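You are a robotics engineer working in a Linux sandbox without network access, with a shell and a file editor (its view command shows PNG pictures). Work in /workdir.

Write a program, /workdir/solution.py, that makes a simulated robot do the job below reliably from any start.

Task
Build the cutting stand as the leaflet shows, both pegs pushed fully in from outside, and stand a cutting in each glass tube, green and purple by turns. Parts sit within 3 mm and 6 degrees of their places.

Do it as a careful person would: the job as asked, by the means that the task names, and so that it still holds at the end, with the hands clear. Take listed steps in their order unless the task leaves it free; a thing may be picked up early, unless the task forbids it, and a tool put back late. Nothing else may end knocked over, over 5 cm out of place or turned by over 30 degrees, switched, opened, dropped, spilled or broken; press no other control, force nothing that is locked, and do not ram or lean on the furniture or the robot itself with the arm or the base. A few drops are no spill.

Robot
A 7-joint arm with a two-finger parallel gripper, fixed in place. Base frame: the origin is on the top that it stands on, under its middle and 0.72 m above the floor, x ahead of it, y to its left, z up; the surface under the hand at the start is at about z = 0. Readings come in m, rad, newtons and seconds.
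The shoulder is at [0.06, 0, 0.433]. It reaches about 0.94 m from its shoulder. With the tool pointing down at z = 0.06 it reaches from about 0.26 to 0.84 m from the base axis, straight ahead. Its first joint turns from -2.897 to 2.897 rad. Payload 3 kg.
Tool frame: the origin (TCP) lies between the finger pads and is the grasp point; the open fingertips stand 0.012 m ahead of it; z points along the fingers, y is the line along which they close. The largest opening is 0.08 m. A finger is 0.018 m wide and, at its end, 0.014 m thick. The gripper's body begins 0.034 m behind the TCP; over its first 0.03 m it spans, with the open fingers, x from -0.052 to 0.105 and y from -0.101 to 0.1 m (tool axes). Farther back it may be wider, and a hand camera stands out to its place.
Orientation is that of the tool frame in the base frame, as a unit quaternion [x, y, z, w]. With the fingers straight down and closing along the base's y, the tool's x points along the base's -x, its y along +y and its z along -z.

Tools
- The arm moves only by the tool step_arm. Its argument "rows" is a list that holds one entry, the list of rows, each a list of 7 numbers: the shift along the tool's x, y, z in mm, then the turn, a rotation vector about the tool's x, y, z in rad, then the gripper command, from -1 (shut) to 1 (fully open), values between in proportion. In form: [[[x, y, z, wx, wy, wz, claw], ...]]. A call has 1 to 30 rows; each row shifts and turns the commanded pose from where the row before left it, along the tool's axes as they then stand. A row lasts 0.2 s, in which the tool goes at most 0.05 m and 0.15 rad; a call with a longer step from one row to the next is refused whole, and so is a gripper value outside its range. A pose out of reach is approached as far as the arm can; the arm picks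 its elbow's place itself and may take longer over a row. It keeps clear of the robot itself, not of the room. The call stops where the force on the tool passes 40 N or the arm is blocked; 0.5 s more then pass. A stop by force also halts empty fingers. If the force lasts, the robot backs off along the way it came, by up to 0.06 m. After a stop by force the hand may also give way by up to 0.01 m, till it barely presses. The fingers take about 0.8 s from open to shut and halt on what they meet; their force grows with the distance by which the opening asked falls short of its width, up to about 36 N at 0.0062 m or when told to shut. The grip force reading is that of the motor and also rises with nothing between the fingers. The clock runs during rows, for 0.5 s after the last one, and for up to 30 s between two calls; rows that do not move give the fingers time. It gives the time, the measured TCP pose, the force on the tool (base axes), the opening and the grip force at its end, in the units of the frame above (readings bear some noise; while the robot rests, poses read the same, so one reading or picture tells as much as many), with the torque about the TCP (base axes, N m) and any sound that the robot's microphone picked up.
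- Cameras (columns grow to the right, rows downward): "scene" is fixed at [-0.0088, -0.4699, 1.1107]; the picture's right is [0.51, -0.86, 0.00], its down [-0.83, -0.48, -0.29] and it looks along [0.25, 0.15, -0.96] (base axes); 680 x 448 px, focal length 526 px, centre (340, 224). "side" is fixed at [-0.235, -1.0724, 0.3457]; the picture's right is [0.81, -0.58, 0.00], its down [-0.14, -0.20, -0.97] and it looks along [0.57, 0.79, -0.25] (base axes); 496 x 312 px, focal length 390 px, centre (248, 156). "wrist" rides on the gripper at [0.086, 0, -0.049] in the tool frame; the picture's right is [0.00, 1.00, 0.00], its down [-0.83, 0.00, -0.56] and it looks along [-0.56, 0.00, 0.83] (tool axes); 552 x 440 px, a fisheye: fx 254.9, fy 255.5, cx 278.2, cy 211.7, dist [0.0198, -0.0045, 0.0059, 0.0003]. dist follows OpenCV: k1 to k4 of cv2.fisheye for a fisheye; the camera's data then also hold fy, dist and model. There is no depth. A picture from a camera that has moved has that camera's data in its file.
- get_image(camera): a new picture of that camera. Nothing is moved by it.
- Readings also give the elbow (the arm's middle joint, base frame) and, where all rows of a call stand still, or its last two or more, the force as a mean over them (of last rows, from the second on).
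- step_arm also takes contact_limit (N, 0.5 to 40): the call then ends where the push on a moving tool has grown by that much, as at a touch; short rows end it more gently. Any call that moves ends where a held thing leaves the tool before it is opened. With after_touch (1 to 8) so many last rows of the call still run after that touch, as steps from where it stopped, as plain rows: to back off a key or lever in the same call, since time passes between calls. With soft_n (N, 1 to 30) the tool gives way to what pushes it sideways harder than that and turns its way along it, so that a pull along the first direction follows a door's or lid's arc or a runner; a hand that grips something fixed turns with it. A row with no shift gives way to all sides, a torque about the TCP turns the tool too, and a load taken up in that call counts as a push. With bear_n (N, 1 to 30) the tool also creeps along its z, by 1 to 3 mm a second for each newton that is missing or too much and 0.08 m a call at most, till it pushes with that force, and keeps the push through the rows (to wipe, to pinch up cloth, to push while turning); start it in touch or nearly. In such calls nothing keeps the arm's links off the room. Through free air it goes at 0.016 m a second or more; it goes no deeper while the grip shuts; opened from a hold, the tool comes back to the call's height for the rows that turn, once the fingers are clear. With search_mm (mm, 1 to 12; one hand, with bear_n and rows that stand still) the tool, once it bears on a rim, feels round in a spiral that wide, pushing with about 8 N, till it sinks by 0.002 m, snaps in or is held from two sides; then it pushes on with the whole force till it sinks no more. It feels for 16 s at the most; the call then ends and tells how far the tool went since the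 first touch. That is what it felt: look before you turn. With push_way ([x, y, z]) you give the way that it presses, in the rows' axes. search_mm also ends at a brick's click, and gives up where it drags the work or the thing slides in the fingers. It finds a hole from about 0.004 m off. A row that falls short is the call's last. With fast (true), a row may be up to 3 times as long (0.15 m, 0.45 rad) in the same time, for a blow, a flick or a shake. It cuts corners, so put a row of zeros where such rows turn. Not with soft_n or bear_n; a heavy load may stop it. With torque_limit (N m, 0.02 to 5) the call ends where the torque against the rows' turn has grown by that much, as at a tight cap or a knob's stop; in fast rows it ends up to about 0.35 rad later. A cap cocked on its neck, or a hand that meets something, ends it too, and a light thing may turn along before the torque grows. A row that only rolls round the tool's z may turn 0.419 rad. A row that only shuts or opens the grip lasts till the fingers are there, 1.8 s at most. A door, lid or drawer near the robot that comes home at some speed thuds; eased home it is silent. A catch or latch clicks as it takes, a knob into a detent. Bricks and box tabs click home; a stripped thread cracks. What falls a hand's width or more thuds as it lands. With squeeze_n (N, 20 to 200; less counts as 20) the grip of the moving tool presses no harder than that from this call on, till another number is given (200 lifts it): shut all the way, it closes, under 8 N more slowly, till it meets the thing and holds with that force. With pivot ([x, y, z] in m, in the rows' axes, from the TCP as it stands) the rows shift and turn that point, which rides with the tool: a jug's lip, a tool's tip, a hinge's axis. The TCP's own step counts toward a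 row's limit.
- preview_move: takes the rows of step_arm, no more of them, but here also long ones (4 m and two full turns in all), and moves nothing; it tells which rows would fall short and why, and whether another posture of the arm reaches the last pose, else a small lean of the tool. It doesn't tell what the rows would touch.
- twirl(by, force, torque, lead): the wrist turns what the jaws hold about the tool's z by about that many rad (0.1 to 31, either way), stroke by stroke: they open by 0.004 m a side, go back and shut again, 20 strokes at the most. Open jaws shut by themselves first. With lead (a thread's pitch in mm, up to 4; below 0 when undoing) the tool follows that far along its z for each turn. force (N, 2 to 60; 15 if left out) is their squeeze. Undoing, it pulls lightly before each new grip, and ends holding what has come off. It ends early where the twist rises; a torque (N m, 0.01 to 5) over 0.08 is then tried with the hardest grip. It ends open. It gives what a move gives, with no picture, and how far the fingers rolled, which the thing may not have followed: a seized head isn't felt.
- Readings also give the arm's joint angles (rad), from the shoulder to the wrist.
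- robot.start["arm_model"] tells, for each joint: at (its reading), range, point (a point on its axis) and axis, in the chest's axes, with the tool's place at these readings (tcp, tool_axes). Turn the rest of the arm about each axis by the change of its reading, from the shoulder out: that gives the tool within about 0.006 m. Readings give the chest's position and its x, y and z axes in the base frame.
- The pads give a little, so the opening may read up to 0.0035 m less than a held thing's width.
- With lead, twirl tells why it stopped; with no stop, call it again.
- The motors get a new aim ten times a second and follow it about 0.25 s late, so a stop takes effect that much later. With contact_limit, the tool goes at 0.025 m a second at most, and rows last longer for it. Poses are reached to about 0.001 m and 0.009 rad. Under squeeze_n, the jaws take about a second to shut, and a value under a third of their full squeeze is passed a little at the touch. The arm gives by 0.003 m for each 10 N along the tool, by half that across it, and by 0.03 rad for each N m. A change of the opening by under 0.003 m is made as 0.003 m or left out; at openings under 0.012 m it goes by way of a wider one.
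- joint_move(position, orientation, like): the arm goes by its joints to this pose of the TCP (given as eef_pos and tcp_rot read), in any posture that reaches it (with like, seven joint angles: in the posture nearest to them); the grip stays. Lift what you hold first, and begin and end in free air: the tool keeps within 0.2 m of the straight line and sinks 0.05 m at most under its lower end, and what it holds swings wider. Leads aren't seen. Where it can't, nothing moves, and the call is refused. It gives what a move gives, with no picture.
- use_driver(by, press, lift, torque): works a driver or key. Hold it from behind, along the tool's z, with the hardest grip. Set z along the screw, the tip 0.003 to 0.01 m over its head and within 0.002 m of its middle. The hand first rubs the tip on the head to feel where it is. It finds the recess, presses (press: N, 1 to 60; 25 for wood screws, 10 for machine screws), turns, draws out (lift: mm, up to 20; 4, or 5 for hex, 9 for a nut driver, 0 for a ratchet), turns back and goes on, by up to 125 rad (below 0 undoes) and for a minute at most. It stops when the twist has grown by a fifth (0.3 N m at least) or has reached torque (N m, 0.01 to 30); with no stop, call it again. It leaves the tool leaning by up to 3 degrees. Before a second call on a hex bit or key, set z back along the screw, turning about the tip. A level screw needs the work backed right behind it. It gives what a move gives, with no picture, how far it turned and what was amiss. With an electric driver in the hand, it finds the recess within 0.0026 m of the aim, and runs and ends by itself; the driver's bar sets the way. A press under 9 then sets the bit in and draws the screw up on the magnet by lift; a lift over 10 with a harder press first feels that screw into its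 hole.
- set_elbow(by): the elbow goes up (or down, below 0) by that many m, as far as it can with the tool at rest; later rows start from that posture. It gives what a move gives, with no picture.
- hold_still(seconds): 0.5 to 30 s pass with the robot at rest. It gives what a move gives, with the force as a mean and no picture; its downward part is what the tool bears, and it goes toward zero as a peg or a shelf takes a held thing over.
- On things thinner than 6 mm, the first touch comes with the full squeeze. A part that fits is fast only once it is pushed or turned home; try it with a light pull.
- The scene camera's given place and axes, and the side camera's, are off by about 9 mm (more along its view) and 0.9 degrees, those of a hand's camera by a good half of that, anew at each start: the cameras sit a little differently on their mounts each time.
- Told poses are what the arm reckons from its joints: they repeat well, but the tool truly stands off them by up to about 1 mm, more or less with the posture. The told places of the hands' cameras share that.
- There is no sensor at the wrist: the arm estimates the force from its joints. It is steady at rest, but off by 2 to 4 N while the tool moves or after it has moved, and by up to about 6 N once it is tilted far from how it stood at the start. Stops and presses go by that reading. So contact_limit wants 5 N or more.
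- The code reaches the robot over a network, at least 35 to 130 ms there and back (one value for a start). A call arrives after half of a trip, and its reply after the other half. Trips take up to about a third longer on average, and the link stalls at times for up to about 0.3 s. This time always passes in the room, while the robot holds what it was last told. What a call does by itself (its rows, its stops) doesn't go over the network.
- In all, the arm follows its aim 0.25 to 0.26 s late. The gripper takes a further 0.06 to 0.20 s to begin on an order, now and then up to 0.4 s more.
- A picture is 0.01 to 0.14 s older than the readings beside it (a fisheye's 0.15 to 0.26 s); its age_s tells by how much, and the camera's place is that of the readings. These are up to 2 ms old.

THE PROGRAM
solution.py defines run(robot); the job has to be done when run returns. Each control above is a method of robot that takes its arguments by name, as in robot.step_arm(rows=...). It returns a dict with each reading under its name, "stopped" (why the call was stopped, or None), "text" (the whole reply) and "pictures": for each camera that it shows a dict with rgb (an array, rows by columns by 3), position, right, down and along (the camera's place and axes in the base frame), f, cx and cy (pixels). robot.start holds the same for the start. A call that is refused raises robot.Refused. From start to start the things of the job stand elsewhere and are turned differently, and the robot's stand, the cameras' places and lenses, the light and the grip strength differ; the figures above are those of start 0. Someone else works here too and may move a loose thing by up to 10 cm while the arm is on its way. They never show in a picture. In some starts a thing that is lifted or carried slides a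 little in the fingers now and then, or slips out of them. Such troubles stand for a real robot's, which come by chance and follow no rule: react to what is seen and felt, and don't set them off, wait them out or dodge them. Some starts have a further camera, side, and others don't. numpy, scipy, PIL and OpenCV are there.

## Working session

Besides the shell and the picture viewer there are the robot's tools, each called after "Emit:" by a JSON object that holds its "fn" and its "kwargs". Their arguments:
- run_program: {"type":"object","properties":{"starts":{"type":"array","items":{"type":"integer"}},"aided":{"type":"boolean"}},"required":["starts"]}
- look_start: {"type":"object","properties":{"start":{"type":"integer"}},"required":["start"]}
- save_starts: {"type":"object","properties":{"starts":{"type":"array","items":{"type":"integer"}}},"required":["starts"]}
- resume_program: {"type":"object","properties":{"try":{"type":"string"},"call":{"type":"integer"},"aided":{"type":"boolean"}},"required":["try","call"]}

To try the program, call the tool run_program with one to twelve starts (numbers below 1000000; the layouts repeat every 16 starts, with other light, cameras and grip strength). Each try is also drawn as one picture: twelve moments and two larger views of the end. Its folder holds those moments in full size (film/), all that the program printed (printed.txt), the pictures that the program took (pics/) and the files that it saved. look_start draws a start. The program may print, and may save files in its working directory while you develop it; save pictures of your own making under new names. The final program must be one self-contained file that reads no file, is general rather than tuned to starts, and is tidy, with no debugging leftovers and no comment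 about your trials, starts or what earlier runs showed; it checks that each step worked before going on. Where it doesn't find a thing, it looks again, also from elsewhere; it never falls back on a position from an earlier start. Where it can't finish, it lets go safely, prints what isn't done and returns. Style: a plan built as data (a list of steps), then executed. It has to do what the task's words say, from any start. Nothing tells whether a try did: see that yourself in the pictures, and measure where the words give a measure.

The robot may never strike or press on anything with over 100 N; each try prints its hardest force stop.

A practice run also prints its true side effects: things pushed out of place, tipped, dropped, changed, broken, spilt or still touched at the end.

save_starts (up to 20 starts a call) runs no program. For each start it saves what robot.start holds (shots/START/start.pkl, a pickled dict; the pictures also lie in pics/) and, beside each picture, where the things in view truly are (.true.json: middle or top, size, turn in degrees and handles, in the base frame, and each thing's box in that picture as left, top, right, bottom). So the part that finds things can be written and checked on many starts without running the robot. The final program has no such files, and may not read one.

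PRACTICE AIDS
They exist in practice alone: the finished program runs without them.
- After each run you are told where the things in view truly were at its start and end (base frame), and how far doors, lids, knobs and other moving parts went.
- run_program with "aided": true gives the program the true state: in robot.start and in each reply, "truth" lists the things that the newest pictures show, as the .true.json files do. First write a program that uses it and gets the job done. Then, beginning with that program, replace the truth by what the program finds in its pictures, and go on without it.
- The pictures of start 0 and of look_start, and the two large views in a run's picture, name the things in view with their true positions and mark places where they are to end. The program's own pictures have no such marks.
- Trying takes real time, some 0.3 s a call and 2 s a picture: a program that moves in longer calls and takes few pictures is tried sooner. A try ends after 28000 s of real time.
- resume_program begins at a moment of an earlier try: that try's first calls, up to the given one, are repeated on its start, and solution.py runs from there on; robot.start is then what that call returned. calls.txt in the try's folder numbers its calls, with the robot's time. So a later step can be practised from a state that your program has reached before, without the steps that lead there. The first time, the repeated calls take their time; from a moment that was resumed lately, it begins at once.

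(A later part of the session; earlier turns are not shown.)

```bash
cd /workdir && cat src/50* src/55*
```

```text
# ---------------------------------------------------------------- grips

# T is the tool's pose in the part's axes; the fingers come at the part with this opening and close to this width.
Grip = collections.namedtuple("Grip", "T width opening cost")
TIPS = {"end": [(0, 0, -TENON)], "rail": [(-END_AT, 0, -5), (END_AT, 0, -5)], "peg": [(24, 0, 0)],
        "tube": [(0, 0, 0)], "cutting": [(0, 0, 0)]}    # the points that go in first


def grips_at(point, closing, tilt, width, cost, spare=14):
    """The two grips, one each way round, that point down the part's z and then lean about the closing direction."""
    T = frame(np.array(point) * MM, -EZ, np.cross(closing, -EZ)) @ pose(turn=tilt * DEG * EY)
    return [Grip(T @ turned(turn), width * MM, (width + spare) * MM, cost) for turn in (0, np.pi)]


def fingertip(tilt):
    """How far the fingers' lowest corner lies under the TCP, in mm, when the tool leans by so many degrees."""
    return 12 * np.cos(tilt * DEG) + 9.5 * np.abs(np.sin(tilt * DEG))


def poor_sight(kind, grip):
    """A cost for a grip with which the hand's camera sees the part's tips badly."""
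    camera, tips = grip.T @ CAMERA, np.array(TIPS[kind]) * MM
    if kind == "rail":
        slots = carry(inv(camera), tips)
        return 1.2 * (np.abs(np.arctan2(slots[:, 1], slots[:, 2]) / DEG + 12).min() > 27)
    return (max(26 - np.arccos(unit(camera[:3, 3] - tips[0])[2]) / DEG, 0) / 12) ** 2


@functools.lru_cache(None)
def grips(kind):
    """All the grips that are worth trying on a kind of part."""
    found = []
    if kind == "end":
        for tilt in steps(90, 15):
            found += grips_at((0, 0, 86), EX, tilt, 11.8, 0, 16)
            for x in steps(10, 2.5) if tilt else [0]:
                found += grips_at((x, 0, 88), EY, tilt, 28, 1 + abs(x) / 10)
    elif kind == "rail":
        for x, tilt, above in itertools.product(steps(96, 8), steps(50, 10), (-8.5, -3.5)):
            found += grips_at((x, 0, above + fingertip(tilt)), EY, tilt, 56, (x / 45) ** 2 + 1.5 * (above > -5), 12)
    elif kind == "peg":
        for tilt, back in itertools.product(steps(60, 15), (0, 3)):
            x = -2 - back - fingertip(90 - abs(tilt)) * (tilt <= 0) - 12 * (tilt > 0)
            found += grips_at((x, 0, fingertip(tilt) - 5.2), EY, tilt, 14, 0.1 * back, 12)
        for tilt in steps(75, 15):
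            found += grips_at((4, 0, fingertip(tilt) - 5.2), EX, tilt, 39.5, 1, 12)
        return [grip._replace(T=pose(turn=quarter * np.pi / 2 * EX) @ grip.T) for quarter in range(4) for grip in found]
    else:
        for yaw, tilt in itertools.product(range(0, 180, 15), steps(90, 15)):
            found += grips_at((0, 0, TUBE_LENGTH - 13), heading(yaw * DEG), tilt, 2 * TUBE_RADIUS, 0)
    found = [grip._replace(cost=grip.cost + poor_sight(kind, grip)) for grip in found]
    if kind == "rail":
        found += [grip._replace(T=pose(turn=np.pi * EX) @ grip.T) for grip in found]
    return found


def skewed_grips(kind):
    """Grips that are set a little askew and open less widely, for a part in a tight spot."""
    usual, draw = grips(kind), np.random.default_rng(0)
    offsets = draw.uniform(-1, 1, (8000, 6)) * spread([2, 3, 1.5], [15, 7, 15]) - spread([0, 0, 1.5], 0)
    spares = draw.choice([0.006, 0.01], len(offsets))
    return [Grip(grip.T @ change, grip.width, grip.width + spare, grip.cost + 3 * np.linalg.norm(change - np.eye(4)))
            for grip, change, spare in zip(itertools.cycle(usual), pose(offsets[:, :3], offsets[:, 3:]), spares)]


def stem_tools(cutting, ways):
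    """Poses of the tool in a cutting's axes. Each way gives, in mm and degrees: the height on the stem, the roll round
    it from straight above, the tilt towards the leaves, the skew, how far the fingers reach under the stem, and a turn.
    """
    height, roll, tilt, skew, under, turn = np.asarray(ways, float).T
    down = frame((0, 0, 0), EZ, 0.01 * EX - cutting.at()[2, :3])
    x = -6 * np.clip(tilt / 15, -1, 1)
    z = (fingertip(tilt) - under + x * np.sin(tilt * DEG)) / np.cos(tilt * DEG)
    return (down @ pose(np.outer(height * MM, EZ), np.outer(roll * DEG, EZ)) @ frame((0, 0, 0), EX, EZ)
            @ turned(skew * DEG) @ pose(turn=np.outer(tilt * DEG, EY)) @ pose(-MM * np.column_stack([x, 0 * x, z]))
            @ turned(np.pi * (turn > 0)))


def stem_grips(cutting):
    """Firm grips on a cutting's stem, with which it can be stood in a tube."""
    lying = abs(cutting.at()[2, 2]) < 0.7
    ways = np.array(list(itertools.product((116, 106, 94, 80), steps(16, 4) if lying else range(0, 360, 15),
                                           range(-60, 16, 15), [0], (4.5, 7, 10) if lying else [10], (0, 1))))
    costs = (116 - ways[:, 0]) / 30 + lying * np.abs(ways[:, 1]) / 20 + 0.12 * (10 - ways[:, 4])
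    return [Grip(T, 2 * STEM_RADIUS * MM, 0.016, cost) for T, cost in zip(stem_tools(cutting, ways), costs)]


def scant_grips(cutting, room):
    """The grips that find the most room on a cutting in a tight spot; they only serve to move it elsewhere."""
    draw, found = np.random.default_rng(0), []
    for skew, opening in ((6, 0.014), (28, 0.024)):
        hand, own = hand_shape(opening), Room([cutting])
        high = np.array([124, 35, 60, skew, 6, 1])
        low = np.array([6, -35, -60, -skew, 2, -1])
        ways = draw.uniform(low, high, (4000, 6))
        for scale in 0.1 * 0.65 ** np.arange(6):
            tools = cutting.at() @ stem_tools(cutting, ways)
            gaps = np.minimum((room.gaps(tools, hand, 0.012) - room.least.clip(-0.004)).min(1), own.gap(tools, hand) + 0.004)
            gaps = np.minimum(gaps, 0.3 * spare_reach(tools) - 0.002).clip(None, 0.004) + 0.3 * MM * ways[:, 4]
            best = ways[np.argsort(-gaps)[:50]]
            costs = 3 + skew / 20 - best[:, 4] / 3
            found += [Grip(T, 2 * STEM_RADIUS * MM, opening, cost) for T, cost in zip(stem_tools(cutting, best), costs)]
            ways = np.clip(np.repeat(best, 12, 0) + scale * (high - low) * draw.normal(size=(600, 6)), low, high)
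    return found


def pinched(kind, T, grip):
    """The pose in the tool's axes that a part at T takes as the pads close on it."""
    across = T[1, :3]
    if kind in ("tube", "cutting"):
        normal = T[:3, :3] @ unit(across * [1, 1, 0])
    else:
        normal = T[:3, :3] @ np.round(across)
    T = pose(turn=np.cross(normal, EY)) @ T
    return moved(T, -EY * carry(T, np.zeros(3) if kind == "cutting" else grip.T[:3, 3]))


# ---------------------------------------------------------------- ways to take a part and to put it

Take = collections.namedtuple("Take", "part grip approach lift q cost")
Put = collections.namedtuple("Put", "goal way retreat q cost")
Seat = collections.namedtuple("Seat", "goals way")      # goals(grip) gives the part's poses and their costs


def shifted(T, shifts):
    return [moved(T, shift) for shift in shifts]


class Planner:
    """Finds how a part can be taken from where it is and put at a seat, with the bench as it stands."""

    def __init__(self, bench, part):
        self.bench, self.part = bench, part
        self.room = bench.room([part])
        self.outside = bench.room([part] + bench.group(bench.base) + [bench.board] * (part.kind == "tube"))
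        self.brush = (4 if part.kind == "cutting" else 1) * MM      # how far the part's blocks may be cut into

    def hand_tightness(self, tools, options):
        """For tool poses, each with its grip, how tight it is for the open hand, and how far from upright."""
        cost = np.where(spare_reach(tools) > 0, 0.6 * np.arccos(-tools[:, 2, 2].clip(-1, 1)) ** 2, np.inf)
        openings = np.array([grip.opening for grip in options])
        for opening in np.unique(openings):
            some = (openings == opening) & np.isfinite(cost)
            cost[some] += self.room.tightness(tools[some], hand_shape(opening))
        return cost

    def lifts(self):
        """Ways, as shifts, by which the part itself gets free: straight up, or a little up, aside and up."""
        T, shape = self.part.at(), self.part.shape
        resting = self.room.gaps(T[None], shape)[0].clip(None, 0) - 1.5 * self.brush

        def rise(shift, heights, clear):
            return next((shift + h * EZ for h in heights if self.room.gap(moved(T, shift + h * EZ)[None], shape)[0] > clear),
                        shift + heights[-1] * EZ)

        free = rise(0 * EZ, (0.012, 0.026, 0.048), 0.003)
        ways = [[free]] + [[free, free + far * heading(yaw_of(T) + angle * DEG)]
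                           for far in (0.03, 0.06, 0.11) for angle in range(0, 360, 45)]
        found = []
        for way in ways:
            way = way + [rise(way[-1], (0.05, 0.075, 0.1, 0.13), SWING_MARGIN)]
            poses = line_up(shifted(T, [0 * EZ] + way), 0.006)
            cost = self.room.tightness(poses, shape, resting).max() + self.room.tightness(poses[-1:], shape)[0]
            found.append((cost + (len(way) > 2) * (1 + 5 * np.linalg.norm(way[1][:2])), way))
        return sorted((entry for entry in found if np.isfinite(entry[0])), key=lambda entry: entry[0])

    def ways_out(self, tool, hand, T, more=()):
        """The ways, as shifts, by which the open hand gets clear of the part at T, each with its cost."""
        own, back = Room([Body("own", self.part.shape, T)]), -tool[:3, 2]
        for way in ([0.06 * back], [0.06 * EZ], [0.025 * back, 0.025 * back + 0.06 * EZ], *more):
            poses = line_up(shifted(tool, [0 * EZ] + way), 0.006)
            cost, gaps = self.room.tightness(poses, hand)[2:].max(), own.gap(poses, hand)
            if np.isfinite(cost) and gaps.min() > min(gaps[0], 0) - self.brush and self.room.gap(poses[-1:], hand)[0] > 0.005:
                yield cost, way

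    def take(self, grip, lifts):
        """How to come at the part with a grip and to lift it; None where that can't be done."""
        tool, hand = self.part.at() @ grip.T, hand_shape(grip.opening)
        for extra, lift in lifts:
            tight = self.room.tightness(line_up(shifted(tool, [0 * EZ] + lift), 0.008), hand_shape(grip.width))
            if np.isfinite(tight.max()):
                for cost, way in self.ways_out(tool, hand, self.part.at(), [lift]):
                    effort, q = self.room.posture_path(shifted(tool, way[::-1] + [0 * EZ] + lift), [(hand, np.eye(4))])
                    if q is not None:
                        return Take(self.part, grip, way[::-1], lift, q[0], extra + tight[2:].max() + cost + effort)
                return None
        return None

    def put(self, grip, goal, way):
        """How to bring the part to a goal along a way of shifts, and to leave it there; None where that can't be done."""
        tool, shape = goal @ grip.T, self.part.shape
        loads = [(hand_shape(grip.width), np.eye(4)), (shape, inv(grip.T))]
        poses = line_up(shifted(tool, way + [0 * EZ]), 0.008)
        resting = self.outside.gaps(goal[None], shape)[0].clip(0) - 2 * MM
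        tight = self.room.tightness(poses, loads[0][0]).max() + self.outside.tightness(poses @ loads[1][1], shape, resting).max()
        if np.isfinite(tight):
            for cost, retreat in self.ways_out(tool, hand_shape(grip.opening), goal):
                effort, q = self.room.posture_path(shifted(tool, way + [0 * EZ] + retreat), loads)
                return None if q is None else Put(goal, way, retreat, q[0], tight + cost + effort)
        return None

    def goals(self, options, seat):
        """Every pair of a grip and a goal at which the hand has room, as (cost, index of the grip, goal)."""
        entries = [(cost, index, goal) for index, grip in enumerate(options) for goal, cost in zip(*seat.goals(grip))]
        costs, indices, goals = (np.array(column) for column in zip(*entries))
        tools = goals @ np.array([grip.T for grip in options])[indices]
        costs = costs + self.hand_tightness(tools, [options[index] for index in indices])
        return [entry for entry in zip(costs, indices, goals) if np.isfinite(entry[0])]

    def best_put(self, options, seat):
        """The best of these grips for putting the part at a seat, and how to do it; (None, None) if none will do."""
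        grip, best = None, None
        for cost, index, goal in sorted(self.goals(options, seat), key=lambda entry: entry[0]):
            if best and cost > best.cost - 0.1:
                break
            put = self.put(options[index], goal, seat.way)
            if put and (not best or cost + put.cost < best.cost):
                grip, best = options[index], put._replace(cost=cost + put.cost)
        return grip, best

    def best_take(self, options, seat):
        """The best way to take the part such that it can then be put at the seat; None if there is none."""
        tools, lifts, own = self.part.at() @ np.array([grip.T for grip in options]), self.lifts(), Room([self.part])
        costs = np.array([grip.cost for grip in options]) + self.hand_tightness(tools, options)
        order = [index for index in np.argsort(costs)[:np.isfinite(costs).sum()]
                 if own.gap(tools[index, None], hand_shape(options[index].opening))[0] > MM - self.brush]
        takes, puts, best, tried = {}, {}, None, 0
        for batch in np.array_split(order, len(order) // 120 + 1) if order and lifts else ():
            if best:
                break
            pairs = [(costs[batch[k]] + cost, batch[k], goal) for cost, k, goal in self.goals([options[i] for i in batch], seat)]
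            for cost, index, goal in sorted(pairs, key=lambda entry: entry[0]):
                if best and (cost > best.cost - 0.5 or tried > 60):
                    break
                key = np.round(goal @ options[index].T, 3).tobytes()
                if takes.get(index, True) is None or puts.get(key, True) is None:
                    continue
                tried += bool(best)
                if index not in takes:
                    takes[index] = self.take(options[index], lifts)
                if takes[index] and key not in puts:
                    puts[key] = self.put(options[index], goal, seat.way)
                if takes[index] and puts[key] and (not best or cost + takes[index].cost + puts[key].cost < best.cost):
                    best = takes[index]._replace(cost=cost + takes[index].cost + puts[key].cost)
        return best

    def parking(self):
        """A seat on a free part of the table, or for a tube in its rack, from which the part can be taken anew."""
        bench, part = self.bench, self.part
        if part.kind == "tube":
            holes = [bench.board.T @ spot(x, 0, SHEET + 1, yaw) for x in RACK_HOLES for yaw in range(0, 360, 30)]
            return Seat(lambda grip: (holes, np.zeros(len(holes))), [0.125 * EZ])
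        row = np.linspace(bench.tray.T[:3, 3], bench.board.T[:3, 3], 16)
        spots = (row[:, None] + np.outer(steps(0.24, 0.04), bench.board.T[:3, 1])).reshape(-1, 3) * [1, 1, 0]
        free = ball_gaps(spots[:, None] + 0.03 * EZ, np.zeros(1), bench.room([part, bench.table]).blocks).min((1, 2))
        cost = ((np.linalg.norm(spots, axis=1) - 0.52) / 0.15) ** 2 + ((0.17 - free).clip(0) / 0.03) ** 2
        up = part.at()[2, :3]
        if part.kind != "cutting":
            ups = [np.round(up / np.abs(up).max() / 1.999)]
        else:
            ups = np.array([unit(up * [1, 1, 0])] if abs(up[2]) < 0.7 else [EX, -EX, EY, -EY]) + 0.08 * EZ
        goals, costs = [], []
        for up, index, yaw in itertools.product(ups, np.argsort(cost)[:4], np.arange(12) * 30 * DEG):
            T = turned(yaw) @ inv(frame((0, 0, 0), up, np.roll(up, 1)))
            middles, axes, half = placed(T[None], part.shape)
            lowest = (middles[:, 2] - (np.abs(axes[:, 2]) * half).sum(1)).min()
            for drop in np.array([1.2, 7, 14, 24]) * MM:
                goals.append(moved(T, spots[index] - middles[0] * [1, 1, 0] + (drop - lowest) * EZ))
                costs.append(cost[index] - 30 * lowest + 300 * drop + (part.kind == "cutting") * (1 + T[:3, 2] @ unit(spots[index])))
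        return Seat(lambda grip: (goals, costs), [0.06 * EZ])
```

```bash
cd /workdir && cat src/70*
```

```text
# ---------------------------------------------------------------- what stands where

FLAT = spread([8, 8, 0.8], [0.25, 0.25, 4])     # a thing that lies on the table, its place roughly known
MOUNT_SPREAD = spread([5, 5, 9], 0.8)
GOOD_MATCH = 0.74
CUTTINGS = {"green": 3, "purple": 2}
# The ways in which a kind of part may rest on a level surface.
RESTS = {"end": [spot(0, 0, TENON), spot(0, 0, 5.9) @ pose(turn=np.pi / 2 * EY)], "rail": [spot(0, 0, RAIL_THICK / 2)],
         "peg": [spot(0, 0, 6.9)], "tube": [np.eye(4), spot(0, 0, TUBE_RADIUS) @ pose(turn=np.pi / 2 * EY)]}


def in_axes(T, wide):
    """A spread, as seen from the axes T."""
    return np.sqrt(wide.reshape(2, 3) ** 2 @ T[:3, :3] ** 2).ravel()


def middle_of(body):
    return placed(body.at()[None], body.shape)[0].mean(0)


class Bench:
    """The things on the table as far as they are known, and ways to look at them and to get about among them."""

    def __init__(self, arm):
        self.arm = arm
        self.table = Body("table", table_shape())
        self.bodies = [self.table, Body("mounting", mounting_shape())]
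        self.board, self.tray = Body("board", board_shape()), Body("tray", tray_shape())
        self.base, self.leaflet = Body("base", base_shape()), Body("leaflet", leaflet_shape())
        self.parts = [Body("lower rail", rail_shape(40.6), spot(0, 0, 20), self.tray, "rail"),
                      Body("top rail", rail_shape(28.8), spot(0, 87, 20), self.tray, "rail")]
        self.parts += [Body("end", end_shape(), spot(x, -90, 26, 90), self.tray) for x in (5, 85)]
        self.parts += [Body("peg", peg_shape(), spot(x, -92.5, 15, 90), self.tray) for x in (-112, -67)]
        self.parts += [Body("tube", tube_shape(), spot(x, 0, SHEET), self.board) for x in RACK_HOLES]
        self.counter = Body("counter", counter_shape(), parent=self.board)
        self.rests = {self.board: np.eye(4), self.tray: np.eye(4), self.base: spot(0, 0, BASE_TOP), self.leaflet: LEAFLET_LEAN}
        self.sightings = []

    def group(self, body):
        """A body with all that ride on it."""
        return [body] + [b for b in self.parts + [self.counter] if b is not body and body in b.chain()]

    def held(self):
        return [body for body in self.bodies if body.parent is self.arm.hand]

    def room(self, without=()):
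        return Room([body for body in self.bodies if body.parent is not self.arm.hand and body not in without])

    def loads(self):
        return [(self.arm.hand.shape, np.eye(4))] + [(body.shape, body.T) for body in self.held()]

    def go(self, q):
        """Takes the arm to a posture through free air."""
        arm = self.arm
        for _ in range(6):
            start = arm.q
            for route in itertools.islice(self.room().routes(start, q, self.loads()), 8):
                for stop in route:
                    if not arm.swing(stop):
                        break
                    if arm.stopped:
                        raise Trouble(f"the arm was stopped on its way: {arm.stopped}")
                else:
                    return
                if arm.q is not start:
                    break
            else:
                if not arm.glide([moved(arm.aim, 0.04 * EZ)], touch=12):
                    break
        raise Trouble("no free way for the arm")

    def vantage(self, points, distance, taken=(), floor=0.0, steep=1.0):
        """A posture from which the hand's camera sees these points, from another side than the views taken."""
        centre, lens = points.mean(0), self.arm.first["wrist"]
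        sides = [EZ] + [np.cos(up * DEG) * heading(round_ * DEG) + np.sin(up * DEG) * EZ
                        for up in (75, 60, 45, 30) for round_ in range(0, 360, 30)]
        options = list(itertools.product(sides, (1, 0.75, 1.35), np.arange(8) * 45 * DEG))
        side, scale, roll = (np.array(column) for column in zip(*options))
        cameras = np.array([frame(centre + s * k * distance, -s, np.cross(s, EX + 0.01 * EY)) for s, k, _ in options])
        tools = cameras @ turned(roll) @ inv(CAMERA)
        cost = 2 * np.abs(np.log(scale)) + steep * np.arccos(side[:, 2]) ** 2
        for view in taken:
            cost += 3 * np.exp((side @ unit(view.eye - centre) - 1) / 0.12) + 0.3 * tools[:, :3, 0] @ view.tool[:3, 0]
        room, loads = self.room(), self.loads()
        able = np.nonzero((spare_reach(tools) > 0) & (tools[:, 2, 3] > floor))[0]
        able = able[room.load_gap(tools[able], loads) > SWING_MARGIN]
        least, best = np.inf, None
        for index in able[np.argsort(cost[able])][:260]:
            if cost[index] > least:
                break
            total = cost[index] + 6 * (1 - lens.imagined(tools[index]).shows(points, self.bodies).mean())
            if total < least:
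                effort, path = room.posture_path([tools[index]], loads, self.arm.q)
                if total + 0.6 * effort < least:
                    least, best = total + 0.6 * effort, path[0]
        if best is None:
            raise Trouble("no place to look from")
        return best

    def look_at(self, points, distance, taken=(), floor=0.0, steep=1.0):
        self.go(self.vantage(points, distance, taken, floor, steep))
        return self.arm.look()

    @staticmethod
    def patch(T, x, y, z):
        """A grid of points in a body's axes, given by their ranges in mm."""
        return carry(T, np.array(list(itertools.product(np.linspace(*x, 5), np.linspace(*y, 4), [z]))) * MM)

    @staticmethod
    def outline(body):
        """Points on and just over a body."""
        corners = np.array(list(itertools.product((-1, 1), repeat=3)))
        points = np.concatenate([block[:3] + corners * (block[3:] + MM) for block in body.shape.blocks])
        if body.kind == "cutting":
            points = np.concatenate([SPINE[::2], LEAVES[::4]])
        return carry(body.at(), points)

    # ------------------------------------------------------------ the first survey

    def spy(self, body, views, centre, reach, yaws, cell):
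        """Looks for a large thing with its riders in each of the views, and notes where it shows in them."""
        members = [b for b in self.group(body) if b.kind not in ("peg", "tube")]
        others = [b for b in self.bodies if b not in members]
        place, seen = body.T, False
        for view in views:
            best, sighting = GOOD_MATCH, None
            for _, T in scan(members, [self.rests[body]], centre, reach, yaws, [view], cell, 3):
                if any(gap(T, b.T)[0] < 0.17 for b in (self.board, self.tray, self.base) if b in others):
                    continue
                body.T = T
                found = fit([view], [(body, T, spread(8, [1, 1, 4]))], others + members, (5, 3, 2)).values()
                count = sum(match.count for match in found)
                quality = sum(match.share * match.count for match in found) / (count + 0.04 * len(body.shape.points) + 1)
                if quality > best:
                    points = thinned(np.concatenate([view.edges(b, others + members)[:, 2] for b in members]), 16)
                    best, place = quality, self.levelled(body)
                    sighting = (view, body, carry(inv(body.T), points), view.project(points))
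            if sighting:
                seen = True
                self.sightings.append(sighting)
        body.T = place
        return seen

    def levelled(self, body):
        """The pose in which a large thing would rest exactly."""
        T = turned(yaw_of(body.T)) @ self.rests[body]
        T[:2, 3] = body.T[:2, 3]
        return T

    def calibrate(self, views):
        """Sets the cameras' mounts and the large things' places so that they agree with the sightings and the views."""
        mounts = list(dict.fromkeys(view.mount for view, _, _, _ in self.sightings))
        large = {body: self.levelled(body) for body in self.rests}

        def misses(x):
            for mount, (shift, turn) in zip(mounts, x[3 * len(large):].reshape(-1, 2, 3) * MOUNT_SPREAD.reshape(2, 3)):
                mount.T = pose(shift, turn)
            for (body, T), (dx, dy, yaw) in zip(large.items(), 0.03 * x.reshape(-1, 3)):
                body.T = turned(yaw) @ T
                body.T[:3, 3] = T[:3, 3] + [dx, dy, 0]
            return np.concatenate([(view.project(carry(body.T, points)) - pixels).ravel()
                                   for view, body, points, pixels in self.sightings] + [x])

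        misses(least_squares(misses, np.zeros(3 * len(large) + 6 * len(mounts)), loss="soft_l1", max_nfev=40).x)
        free = [(b, self.levelled(b), spread(4, 1) if b is self.leaflet else FLAT) for b in large]
        return fit(views, free + [(mount, np.eye(4), MOUNT_SPREAD) for mount in mounts], self.bodies, (4, 3, 2, 2))

    def find_layout(self):
        """Finds the board, the tray, the base and the leaflet roughly, from high above."""
        arm, scene = self.arm, self.arm.first["scene"]
        middle = scene.on_level(scene.centre, 0)
        if arm.T[2, 3] < 0.35:
            arm.glide([moved(arm.T, (0.36 - arm.T[2, 3]) * EZ)], 0.1)
        ceiling = Body("unknown", Shape(opaque=False).solid([-2000, -2000, 0], [2000, 2000, 290]))
        ceiling.T = frame(SHOULDER * [1, 1, 0], EZ, middle - SHOULDER) @ spot(2130, 0, 0)
        self.bodies.append(ceiling)
        places = [middle + 0.25 * heading(angle * DEG) * (angle > 0) for angle in (0, 360, 120, 240, 60, 180, 300)]
        views, taken = [scene], []
        for place in places:
            taken.append(self.look_at(self.patch(pose(place), (-200, 200), (-200, 200), 0), 0.52, taken[-1:], 0.33, 3))
            views = views[len(taken) > 1:] + [taken[-1], arm.look("scene")]
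            for body in (self.board, self.tray, self.base):
                if body not in self.bodies and self.spy(body, views, middle, 0.65, np.arange(120) * 3 * DEG, 0.004):
                    self.bodies += self.group(body)
            if self.board in self.bodies and self.leaflet not in self.bodies:
                behind, yaws = carry(self.board.T, [-0.28, 0.25, 0]), yaw_of(self.board.T) + steps(24, 2) * DEG
                if self.spy(self.leaflet, views + taken[:-1], behind, 0.26, yaws, 0.004):
                    self.bodies.append(self.leaflet)
            missing = [body.name for body in self.rests if body not in self.bodies]
            if not missing:
                self.bodies.remove(ceiling)
                return taken
            views = views[:1] if len(taken) == 1 else []
        raise Trouble("not found: " + ", ".join(missing))

    def survey(self):
        """Measures where everything stands, and with that how the cameras truly sit."""
        views = self.find_layout()
        tour = [(self.tray, ((-130, 130), (-110, 110), 25), 0.27, 2), (self.base, ((-135, 135), (-40, 40), 1), 0.26, 1),
                (self.board, ((-190, 190), (-40, 300), 20), 0.36, 4)]
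        for body, area, distance, count in tour:
            taken = []
            for _ in range(count):
                taken.append(self.look_at(self.patch(body.T, *area), distance, taken, 0.2))
                self.spy(body, taken[-1:], body.T[:3, 3], 0.13, yaw_of(body.T) + steps(30, 1.5) * DEG, 0.002)
            views += taken
        views.append(self.arm.look("scene"))
        self.calibrate(views)
        if self.base.T[:2, 0] @ self.base.T[:2, 3] < 0:
            self.base.T = self.base.T @ turned(np.pi)
        racked = [self.board.T @ spot(x, 115, SHEET) for x in RACK_HOLES]
        for colour, count in CUTTINGS.items():
            found = find_cuttings(colour, views[-6:-1], self.bodies, carry(self.board.T, [0, 0.13, 0.05]), 0.42, racked)[:count]
            self.parts += found + [Body(f"{colour} cutting", cutting_shape(), self.board.T, None, "cutting", colour)
                                   for _ in range(count - len(found))]
            self.bodies += found

    # ------------------------------------------------------------ things that have moved

    def lose(self, body):
        """Notes that a thing isn't where it was thought to be."""
        body.ride(None)
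        gone = self.group(body)
        self.bodies = [other for other in self.bodies if other not in gone]

    def twin(self, body):
        """Whether a body stands in the place of another one of its kind."""
        return any(other.kind == body.kind and other is not body and np.linalg.norm(middle_of(other) - middle_of(body)) < 0.012
                   for other in self.bodies)

    def spy_part(self, part, views, centre, reach):
        """Looks for a rigid part in the views; tells whether it was found."""
        last, bodies = part.T, self.bodies + [part]
        rests = [moved(rest, level * MM * EZ) for rest in RESTS[part.kind] for level in (0, SHEET, 15, BASE_TOP)]
        yaws = np.arange(0, 360, 3 if part.kind == "rail" else 7.5) * DEG
        best, place = GOOD_MATCH - 0.12, None
        for T in [last] + [T for _, T in scan([part], rests, centre, reach, yaws, views, reach / 90, 12)]:
            part.T = T
            match = fit(views, [(part, T, in_axes(T, spread([3, 3, 4], 5)))], bodies, (6, 4, 3, 2, 2))[part]
            quality = match.share * match.count / (match.count + 0.06 * len(part.shape.points) + 2)
            note("  candidate", part.name, round(quality, 2), match, show(part.T))  # dev
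            if quality > best and not self.twin(part):
                best, place = quality, part.T
        part.T = last if place is None else place
        return place is not None

    def spy_cutting(self, cutting, views, centre, reach):
        """Looks for a cutting in the views; tells whether it was found."""
        last = cutting.T
        for found in find_cuttings(cutting.colour, views, self.bodies, centre, reach + 0.09, [last]):
            cutting.T = found.T
            if not self.twin(cutting):
                return True
        cutting.T = last
        return False

    def search(self, body):
        """Looks for a lost thing where it was last, and then farther and farther from there; tells whether it was found."""
        last = middle_of(body) * [1, 1, 0]
        areas = [(last, 0.15), (last, 0.3)] + [(last + 0.33 * heading(angle * DEG), 0.2) for angle in range(0, 360, 60)]
        for centre, reach in areas:
            views, area = [], self.patch(pose(centre), (-800 * reach, 800 * reach), (-800 * reach, 800 * reach), 20)
            try:
                for _ in range(4 if body.kind == "cutting" else 2):
                    views.append(self.look_at(area, 0.14 + 0.8 * reach, views, 0.2))
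            except Trouble:
                continue
            if body is self.base:
                found = self.spy(body, views, centre, reach, yaw_of(body.T) + steps(88, 2) * DEG, 0.003)
            else:
                found = (self.spy_cutting if body.kind == "cutting" else self.spy_part)(body, views, centre, reach)
            note("search", body.name, found, show(body.T))  # dev
            if found:
                self.bodies += self.group(body)
                return True
        return False
```

```bash
cd /workdir && cat src/75*
```

```text
# ---------------------------------------------------------------- handling the parts

PLACED = spread([2, 2, 1.2], [0.25, 0.25, 1])           # the stand, as a close picture may show it
RESTING = spread([3, 3, 1], [0.7, 0.7, 4])              # a loose part, likewise
IN_HAND = spread([0.35, 0.3, 0.35], 0.3)                # a held part, in the tool's axes
PLAY = {"end": spread([0.4, 0.4, 0.2], [0.3, 0.6, 1]), "rail": spread([0.4, 0.4, 0.2], [0.5, 0.1, 0.15]),
        "peg": spread([2, 0.4, 0.4], [4, 2, 2]), "tube": spread([0.6, 0.6, 0.5], [0.5, 0.5, 1])}
# How things may have moved since the last look: a loose part, the stand, a part in the fingers.
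NUDGES = mixes([steps(12, 2), steps(12, 2), 0], [0, 0, steps(8, 2)])
SHOVES = mixes([steps(20, 1), steps(5, 1), 0], [0, 0, steps(1.5, 0.5)])
SLIDES = mixes([steps(6, 1.5), 0, steps(6, 1.5)], [0, steps(12, 0.5), 0])
# Pushed along its length, the stand leans on its loose ends before it slides.
LEANS = np.concatenate([shove @ (np.eye(4) + np.multiply.outer(steps(0.08, 0.01), np.outer([1, 0, 0, 0], [0, 0, 1, 0])))
                        for shove in mixes([steps(12, 1), steps(2, 1), 0], [0, 0, steps(0.5, 0.5)])])
SQUEEZE = {"tube": 25, "cutting": 20}                   # N; other parts get the full grip


class Handler:
    """Takes parts, keeps track of them in the hand and lets them go."""

    def __init__(self, bench):
        self.bench, self.arm, self.base = bench, bench.arm, bench.base
        self.homes = {}         # where each part on the stand belongs, in the base's axes
        self.part = None        # the part in the hand ...
        self.grip = None        # ... the grip on it ...
        self.anchor = None      # ... and where it should be in the tool's axes
        self.view = None        # the last picture of the stand ...
        self.stand = None       # ... and its pose in it, with its lean
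        self.way_out = []       # poses of the tool that lead back to free air
        self.missed = []        # things to be searched for

    def lose(self, body, why):
        if body is self.part:
            self.part = None
        self.homes.pop(body, None)
        self.bench.lose(body)
        self.missed.append(body)
        return Trouble(f"the {body.name} {why}")

    def holding(self):
        return self.arm.squeeze > 5 and abs(self.arm.width + 0.001 - self.grip.width) < 0.0035

    def check_hold(self):
        if self.part and not self.holding():
            raise self.lose(self.part, "slipped out of the fingers")

    def glide(self, corners, touch=12):
        arrived = self.arm.glide(corners, touch=touch, rest=True)
        self.check_hold()
        return arrived

    def leave(self):
        """Takes the hand back to free air."""
        way, self.way_out = self.way_out, []
        for T in way:
            if not any(self.glide([T], touch) for touch in (10, 20)):
                raise Trouble("the hand is caught")

    # ------------------------------------------------------------ looking

    def recognise(self, part, views):
        """Measures where a loose part rests."""
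        T, bodies = part.at(), self.bench.bodies
        if part.kind == "cutting":
            match = fit_cutting(part, views, bodies, spread([2, 2, 3], [1.5, 1.5, 10]))
        else:
            upright = inv(pose(T[:3, 3])) @ T
            match, _ = track(part, part.T, in_axes(T, RESTING), inv(upright) @ NUDGES @ upright, views, bodies)
        note("recognise", part.name, match, show(inv(T) @ part.at()))  # dev
        if match.share < 0.5 or match.count < 4:
            raise self.lose(part, "isn't where it was")

    def examine(self, part):
        """Measures a loose part closely, from two sides."""
        views = []
        for _ in range(2):
            views.append(self.bench.look_at(self.bench.outline(part), 0.2, views, steep=0.5))
        self.recognise(part, views)

    def measure_held(self, view):
        part, bodies = self.part, self.bench.bodies
        if part.kind == "cutting":
            wide = spread([1, 0.4, 2], [0.7, 3, 8])
            pads = frame(self.grip.T[2, 3] * EZ, EZ, np.cross(part.T[1, :3], EZ))
            match = fit_cutting(part, [view, self.arm.look("scene")], bodies, wide, pads)
        elif len(view.edges(part, bodies)) < 8:
            return
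        else:
            match, slid = track(part, self.anchor, in_axes(part.T, IN_HAND), inv(part.T) @ SLIDES @ part.T, [view], bodies)
            if slid:
                self.anchor = part.T
        note("    held", round(match.share, 2), match.count, show(part.T @ self.grip.T))  # dev

    def measure(self):
        """Looks, and measures the part in the hand and the stand with what is on it. Gives the stand's match."""
        view, bench, base = self.arm.look(), self.bench, self.base
        self.check_hold()
        if self.part:
            self.measure_held(view)
        jumps = LEANS if self.part and self.part.kind == "peg" else SHOVES
        riders = [(body, home, PLAY[body.kind]) for body, home in self.homes.items() if body.kind in PLAY]
        match, jumped = track(base, bench.levelled(base), PLACED, jumps, [view], bench.bodies, riders)
        self.view, self.stand, (x, y, _, position) = view, base.T, base.T[:3].T
        base.T = frame(position, np.cross(x, y), x)
        note("    stand", round(match.share, 2), match.count, jumped, show(base.T), "lean", round(x @ self.stand[:3, 2] / DEG, 1))  # dev
        return match

    def find_stand(self):
        """Makes sure that the stand is where it's thought to be."""
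        T, match = self.base.T, self.measure()
        if match.share < 0.55 and match.count >= 15:
            self.base.T = T
            raise self.lose(self.base, "isn't where it was")

    # ------------------------------------------------------------ taking and letting go

    def come(self, q, opening):
        """Takes the empty hand to a posture, and sets its opening."""
        if opening < self.arm.opening:
            self.arm.jaws(opening)
        self.bench.go(q)
        if opening > self.arm.opening:
            self.arm.jaws(opening)

    def fetch(self, take):
        arm, part, grip = self.arm, take.part, take.grip
        planned = part.at() @ grip.T
        self.come(take.q, grip.opening)
        self.recognise(part, [arm.look()])
        tool = part.at() @ grip.T
        if part.kind in ("tube", "cutting"):
            tool = moved(planned, carry(part.at(), grip.T[2, 3] * EZ) - carry(planned @ inv(grip.T), grip.T[2, 3] * EZ))
        distance, angle = gap(planned, tool)
        if distance > 0.005 or angle > 6 * DEG:
            raise Trouble(f"the {part.name} has moved")
        self.way_out = shifted(tool, take.approach[::-1])
        self.glide(shifted(tool, take.approach + [0 * EZ]), 10)
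        if gap(arm.T, tool)[0] > 0.003:
            raise self.lose(part, "couldn't be reached")
        arm.jaws(0, SQUEEZE.get(part.kind, 200))
        self.grip = grip
        note("width", arm.width, "squeeze", arm.squeeze, "off", show(inv(tool) @ arm.T))  # dev
        if not self.holding():
            arm.jaws(grip.opening)
            raise self.lose(part, "wasn't caught")
        self.anchor = pinched(part.kind, inv(arm.T) @ part.at(), grip)
        self.part, part.parent, part.T = part, arm.hand, self.anchor
        self.way_out = shifted(arm.aim, take.lift)
        self.leave()

    def plan_put(self, seat):
        """How to put the held part at a seat; None if it can't be done with this grip."""
        return Planner(self.bench, self.part).best_put([self.grip._replace(T=inv(self.part.T))], seat)[1]

    def release(self, retreat, parent=None):
        part, self.part = self.part, None
        part.ride(parent)
        self.arm.jaws(self.grip.opening)
        self.way_out = shifted(self.arm.aim, retreat)

    def park(self):
        """Puts the held part down on the table."""
        part, put = self.part, self.plan_put(Planner(self.bench, self.part).parking())
        if put is None:
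            raise Trouble(f"no place to put the {part.name} down")
        self.bench.go(put.q)
        self.check_hold()
        self.measure_held(self.arm.look())
        tool = put.goal @ inv(part.T)
        self.way_out = shifted(tool, put.way)
        self.glide(shifted(tool, put.way + [0 * EZ]), 7)
        self.release(put.retreat)
        self.leave()
        self.lose(part, "was put down")

    def let_go(self):
        """Puts down what is still in the hand, if need be straight below, and takes the hand clear."""
        with contextlib.suppress(*self.arm.mishaps):
            self.leave()
            if self.part:
                self.park()
        if self.part:
            above = self.arm.aim
            self.arm.glide([moved(above, -above[2, 3] * EZ)], touch=7)
            self.release([])
            self.arm.glide([above], touch=12)

    def tidy_up(self):
        """Takes the hand to free air, and finds what has been lost."""
        self.check_hold()
        self.leave()
        while self.missed:
            self.bench.search(self.missed.pop())

    def choose(self, parts, seat):
        """The best take of one of these parts, and whether it leads to the seat or only to a better place to take it from."""
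        for purpose in ("seat", "parking", "rescue"):
            takes = []
            for part in parts:
                planner = Planner(self.bench, part)
                if part.kind == "cutting":
                    options = scant_grips(part, planner.room) if purpose == "rescue" else stem_grips(part)
                else:
                    options = skewed_grips(part.kind) if purpose == "rescue" else grips(part.kind)
                takes.append(planner.best_take(options, seat if purpose == "seat" else planner.parking()))
            if any(takes):
                return min(filter(None, takes), key=lambda take: take.cost), purpose == "seat"
        raise Trouble(f"no way to take the {parts[0].name}")

    def bring(self, name, seat):
        """Gets a part of this name into the hand, and gives the way to put it at the seat."""
        bench, examined = self.bench, []
        for _ in range(6):
            self.tidy_up()
            if self.part:
                put = self.plan_put(seat) if self.part.name == name else None
                if put:
                    return put
                self.park()
                continue
            loose = [part for part in bench.parts if part.name == name and part not in self.homes]
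            known = [part for part in loose if part in bench.bodies]
            if not known and not bench.search(loose[0]):
                raise Trouble(f"the {name} is nowhere to be seen")
            take, direct = self.choose(known or loose[:1], seat)
            note("take", take.part.name, direct, round(take.cost, 1), show(take.grip.T))  # dev
            if take.part.kind == "cutting" and take.part not in examined:
                examined.append(take.part)
                self.examine(take.part)
                continue
            self.fetch(take)
            examined.clear()
            if not direct:
                self.park()
        raise Trouble(f"the {name} can't be brought to its place")
```

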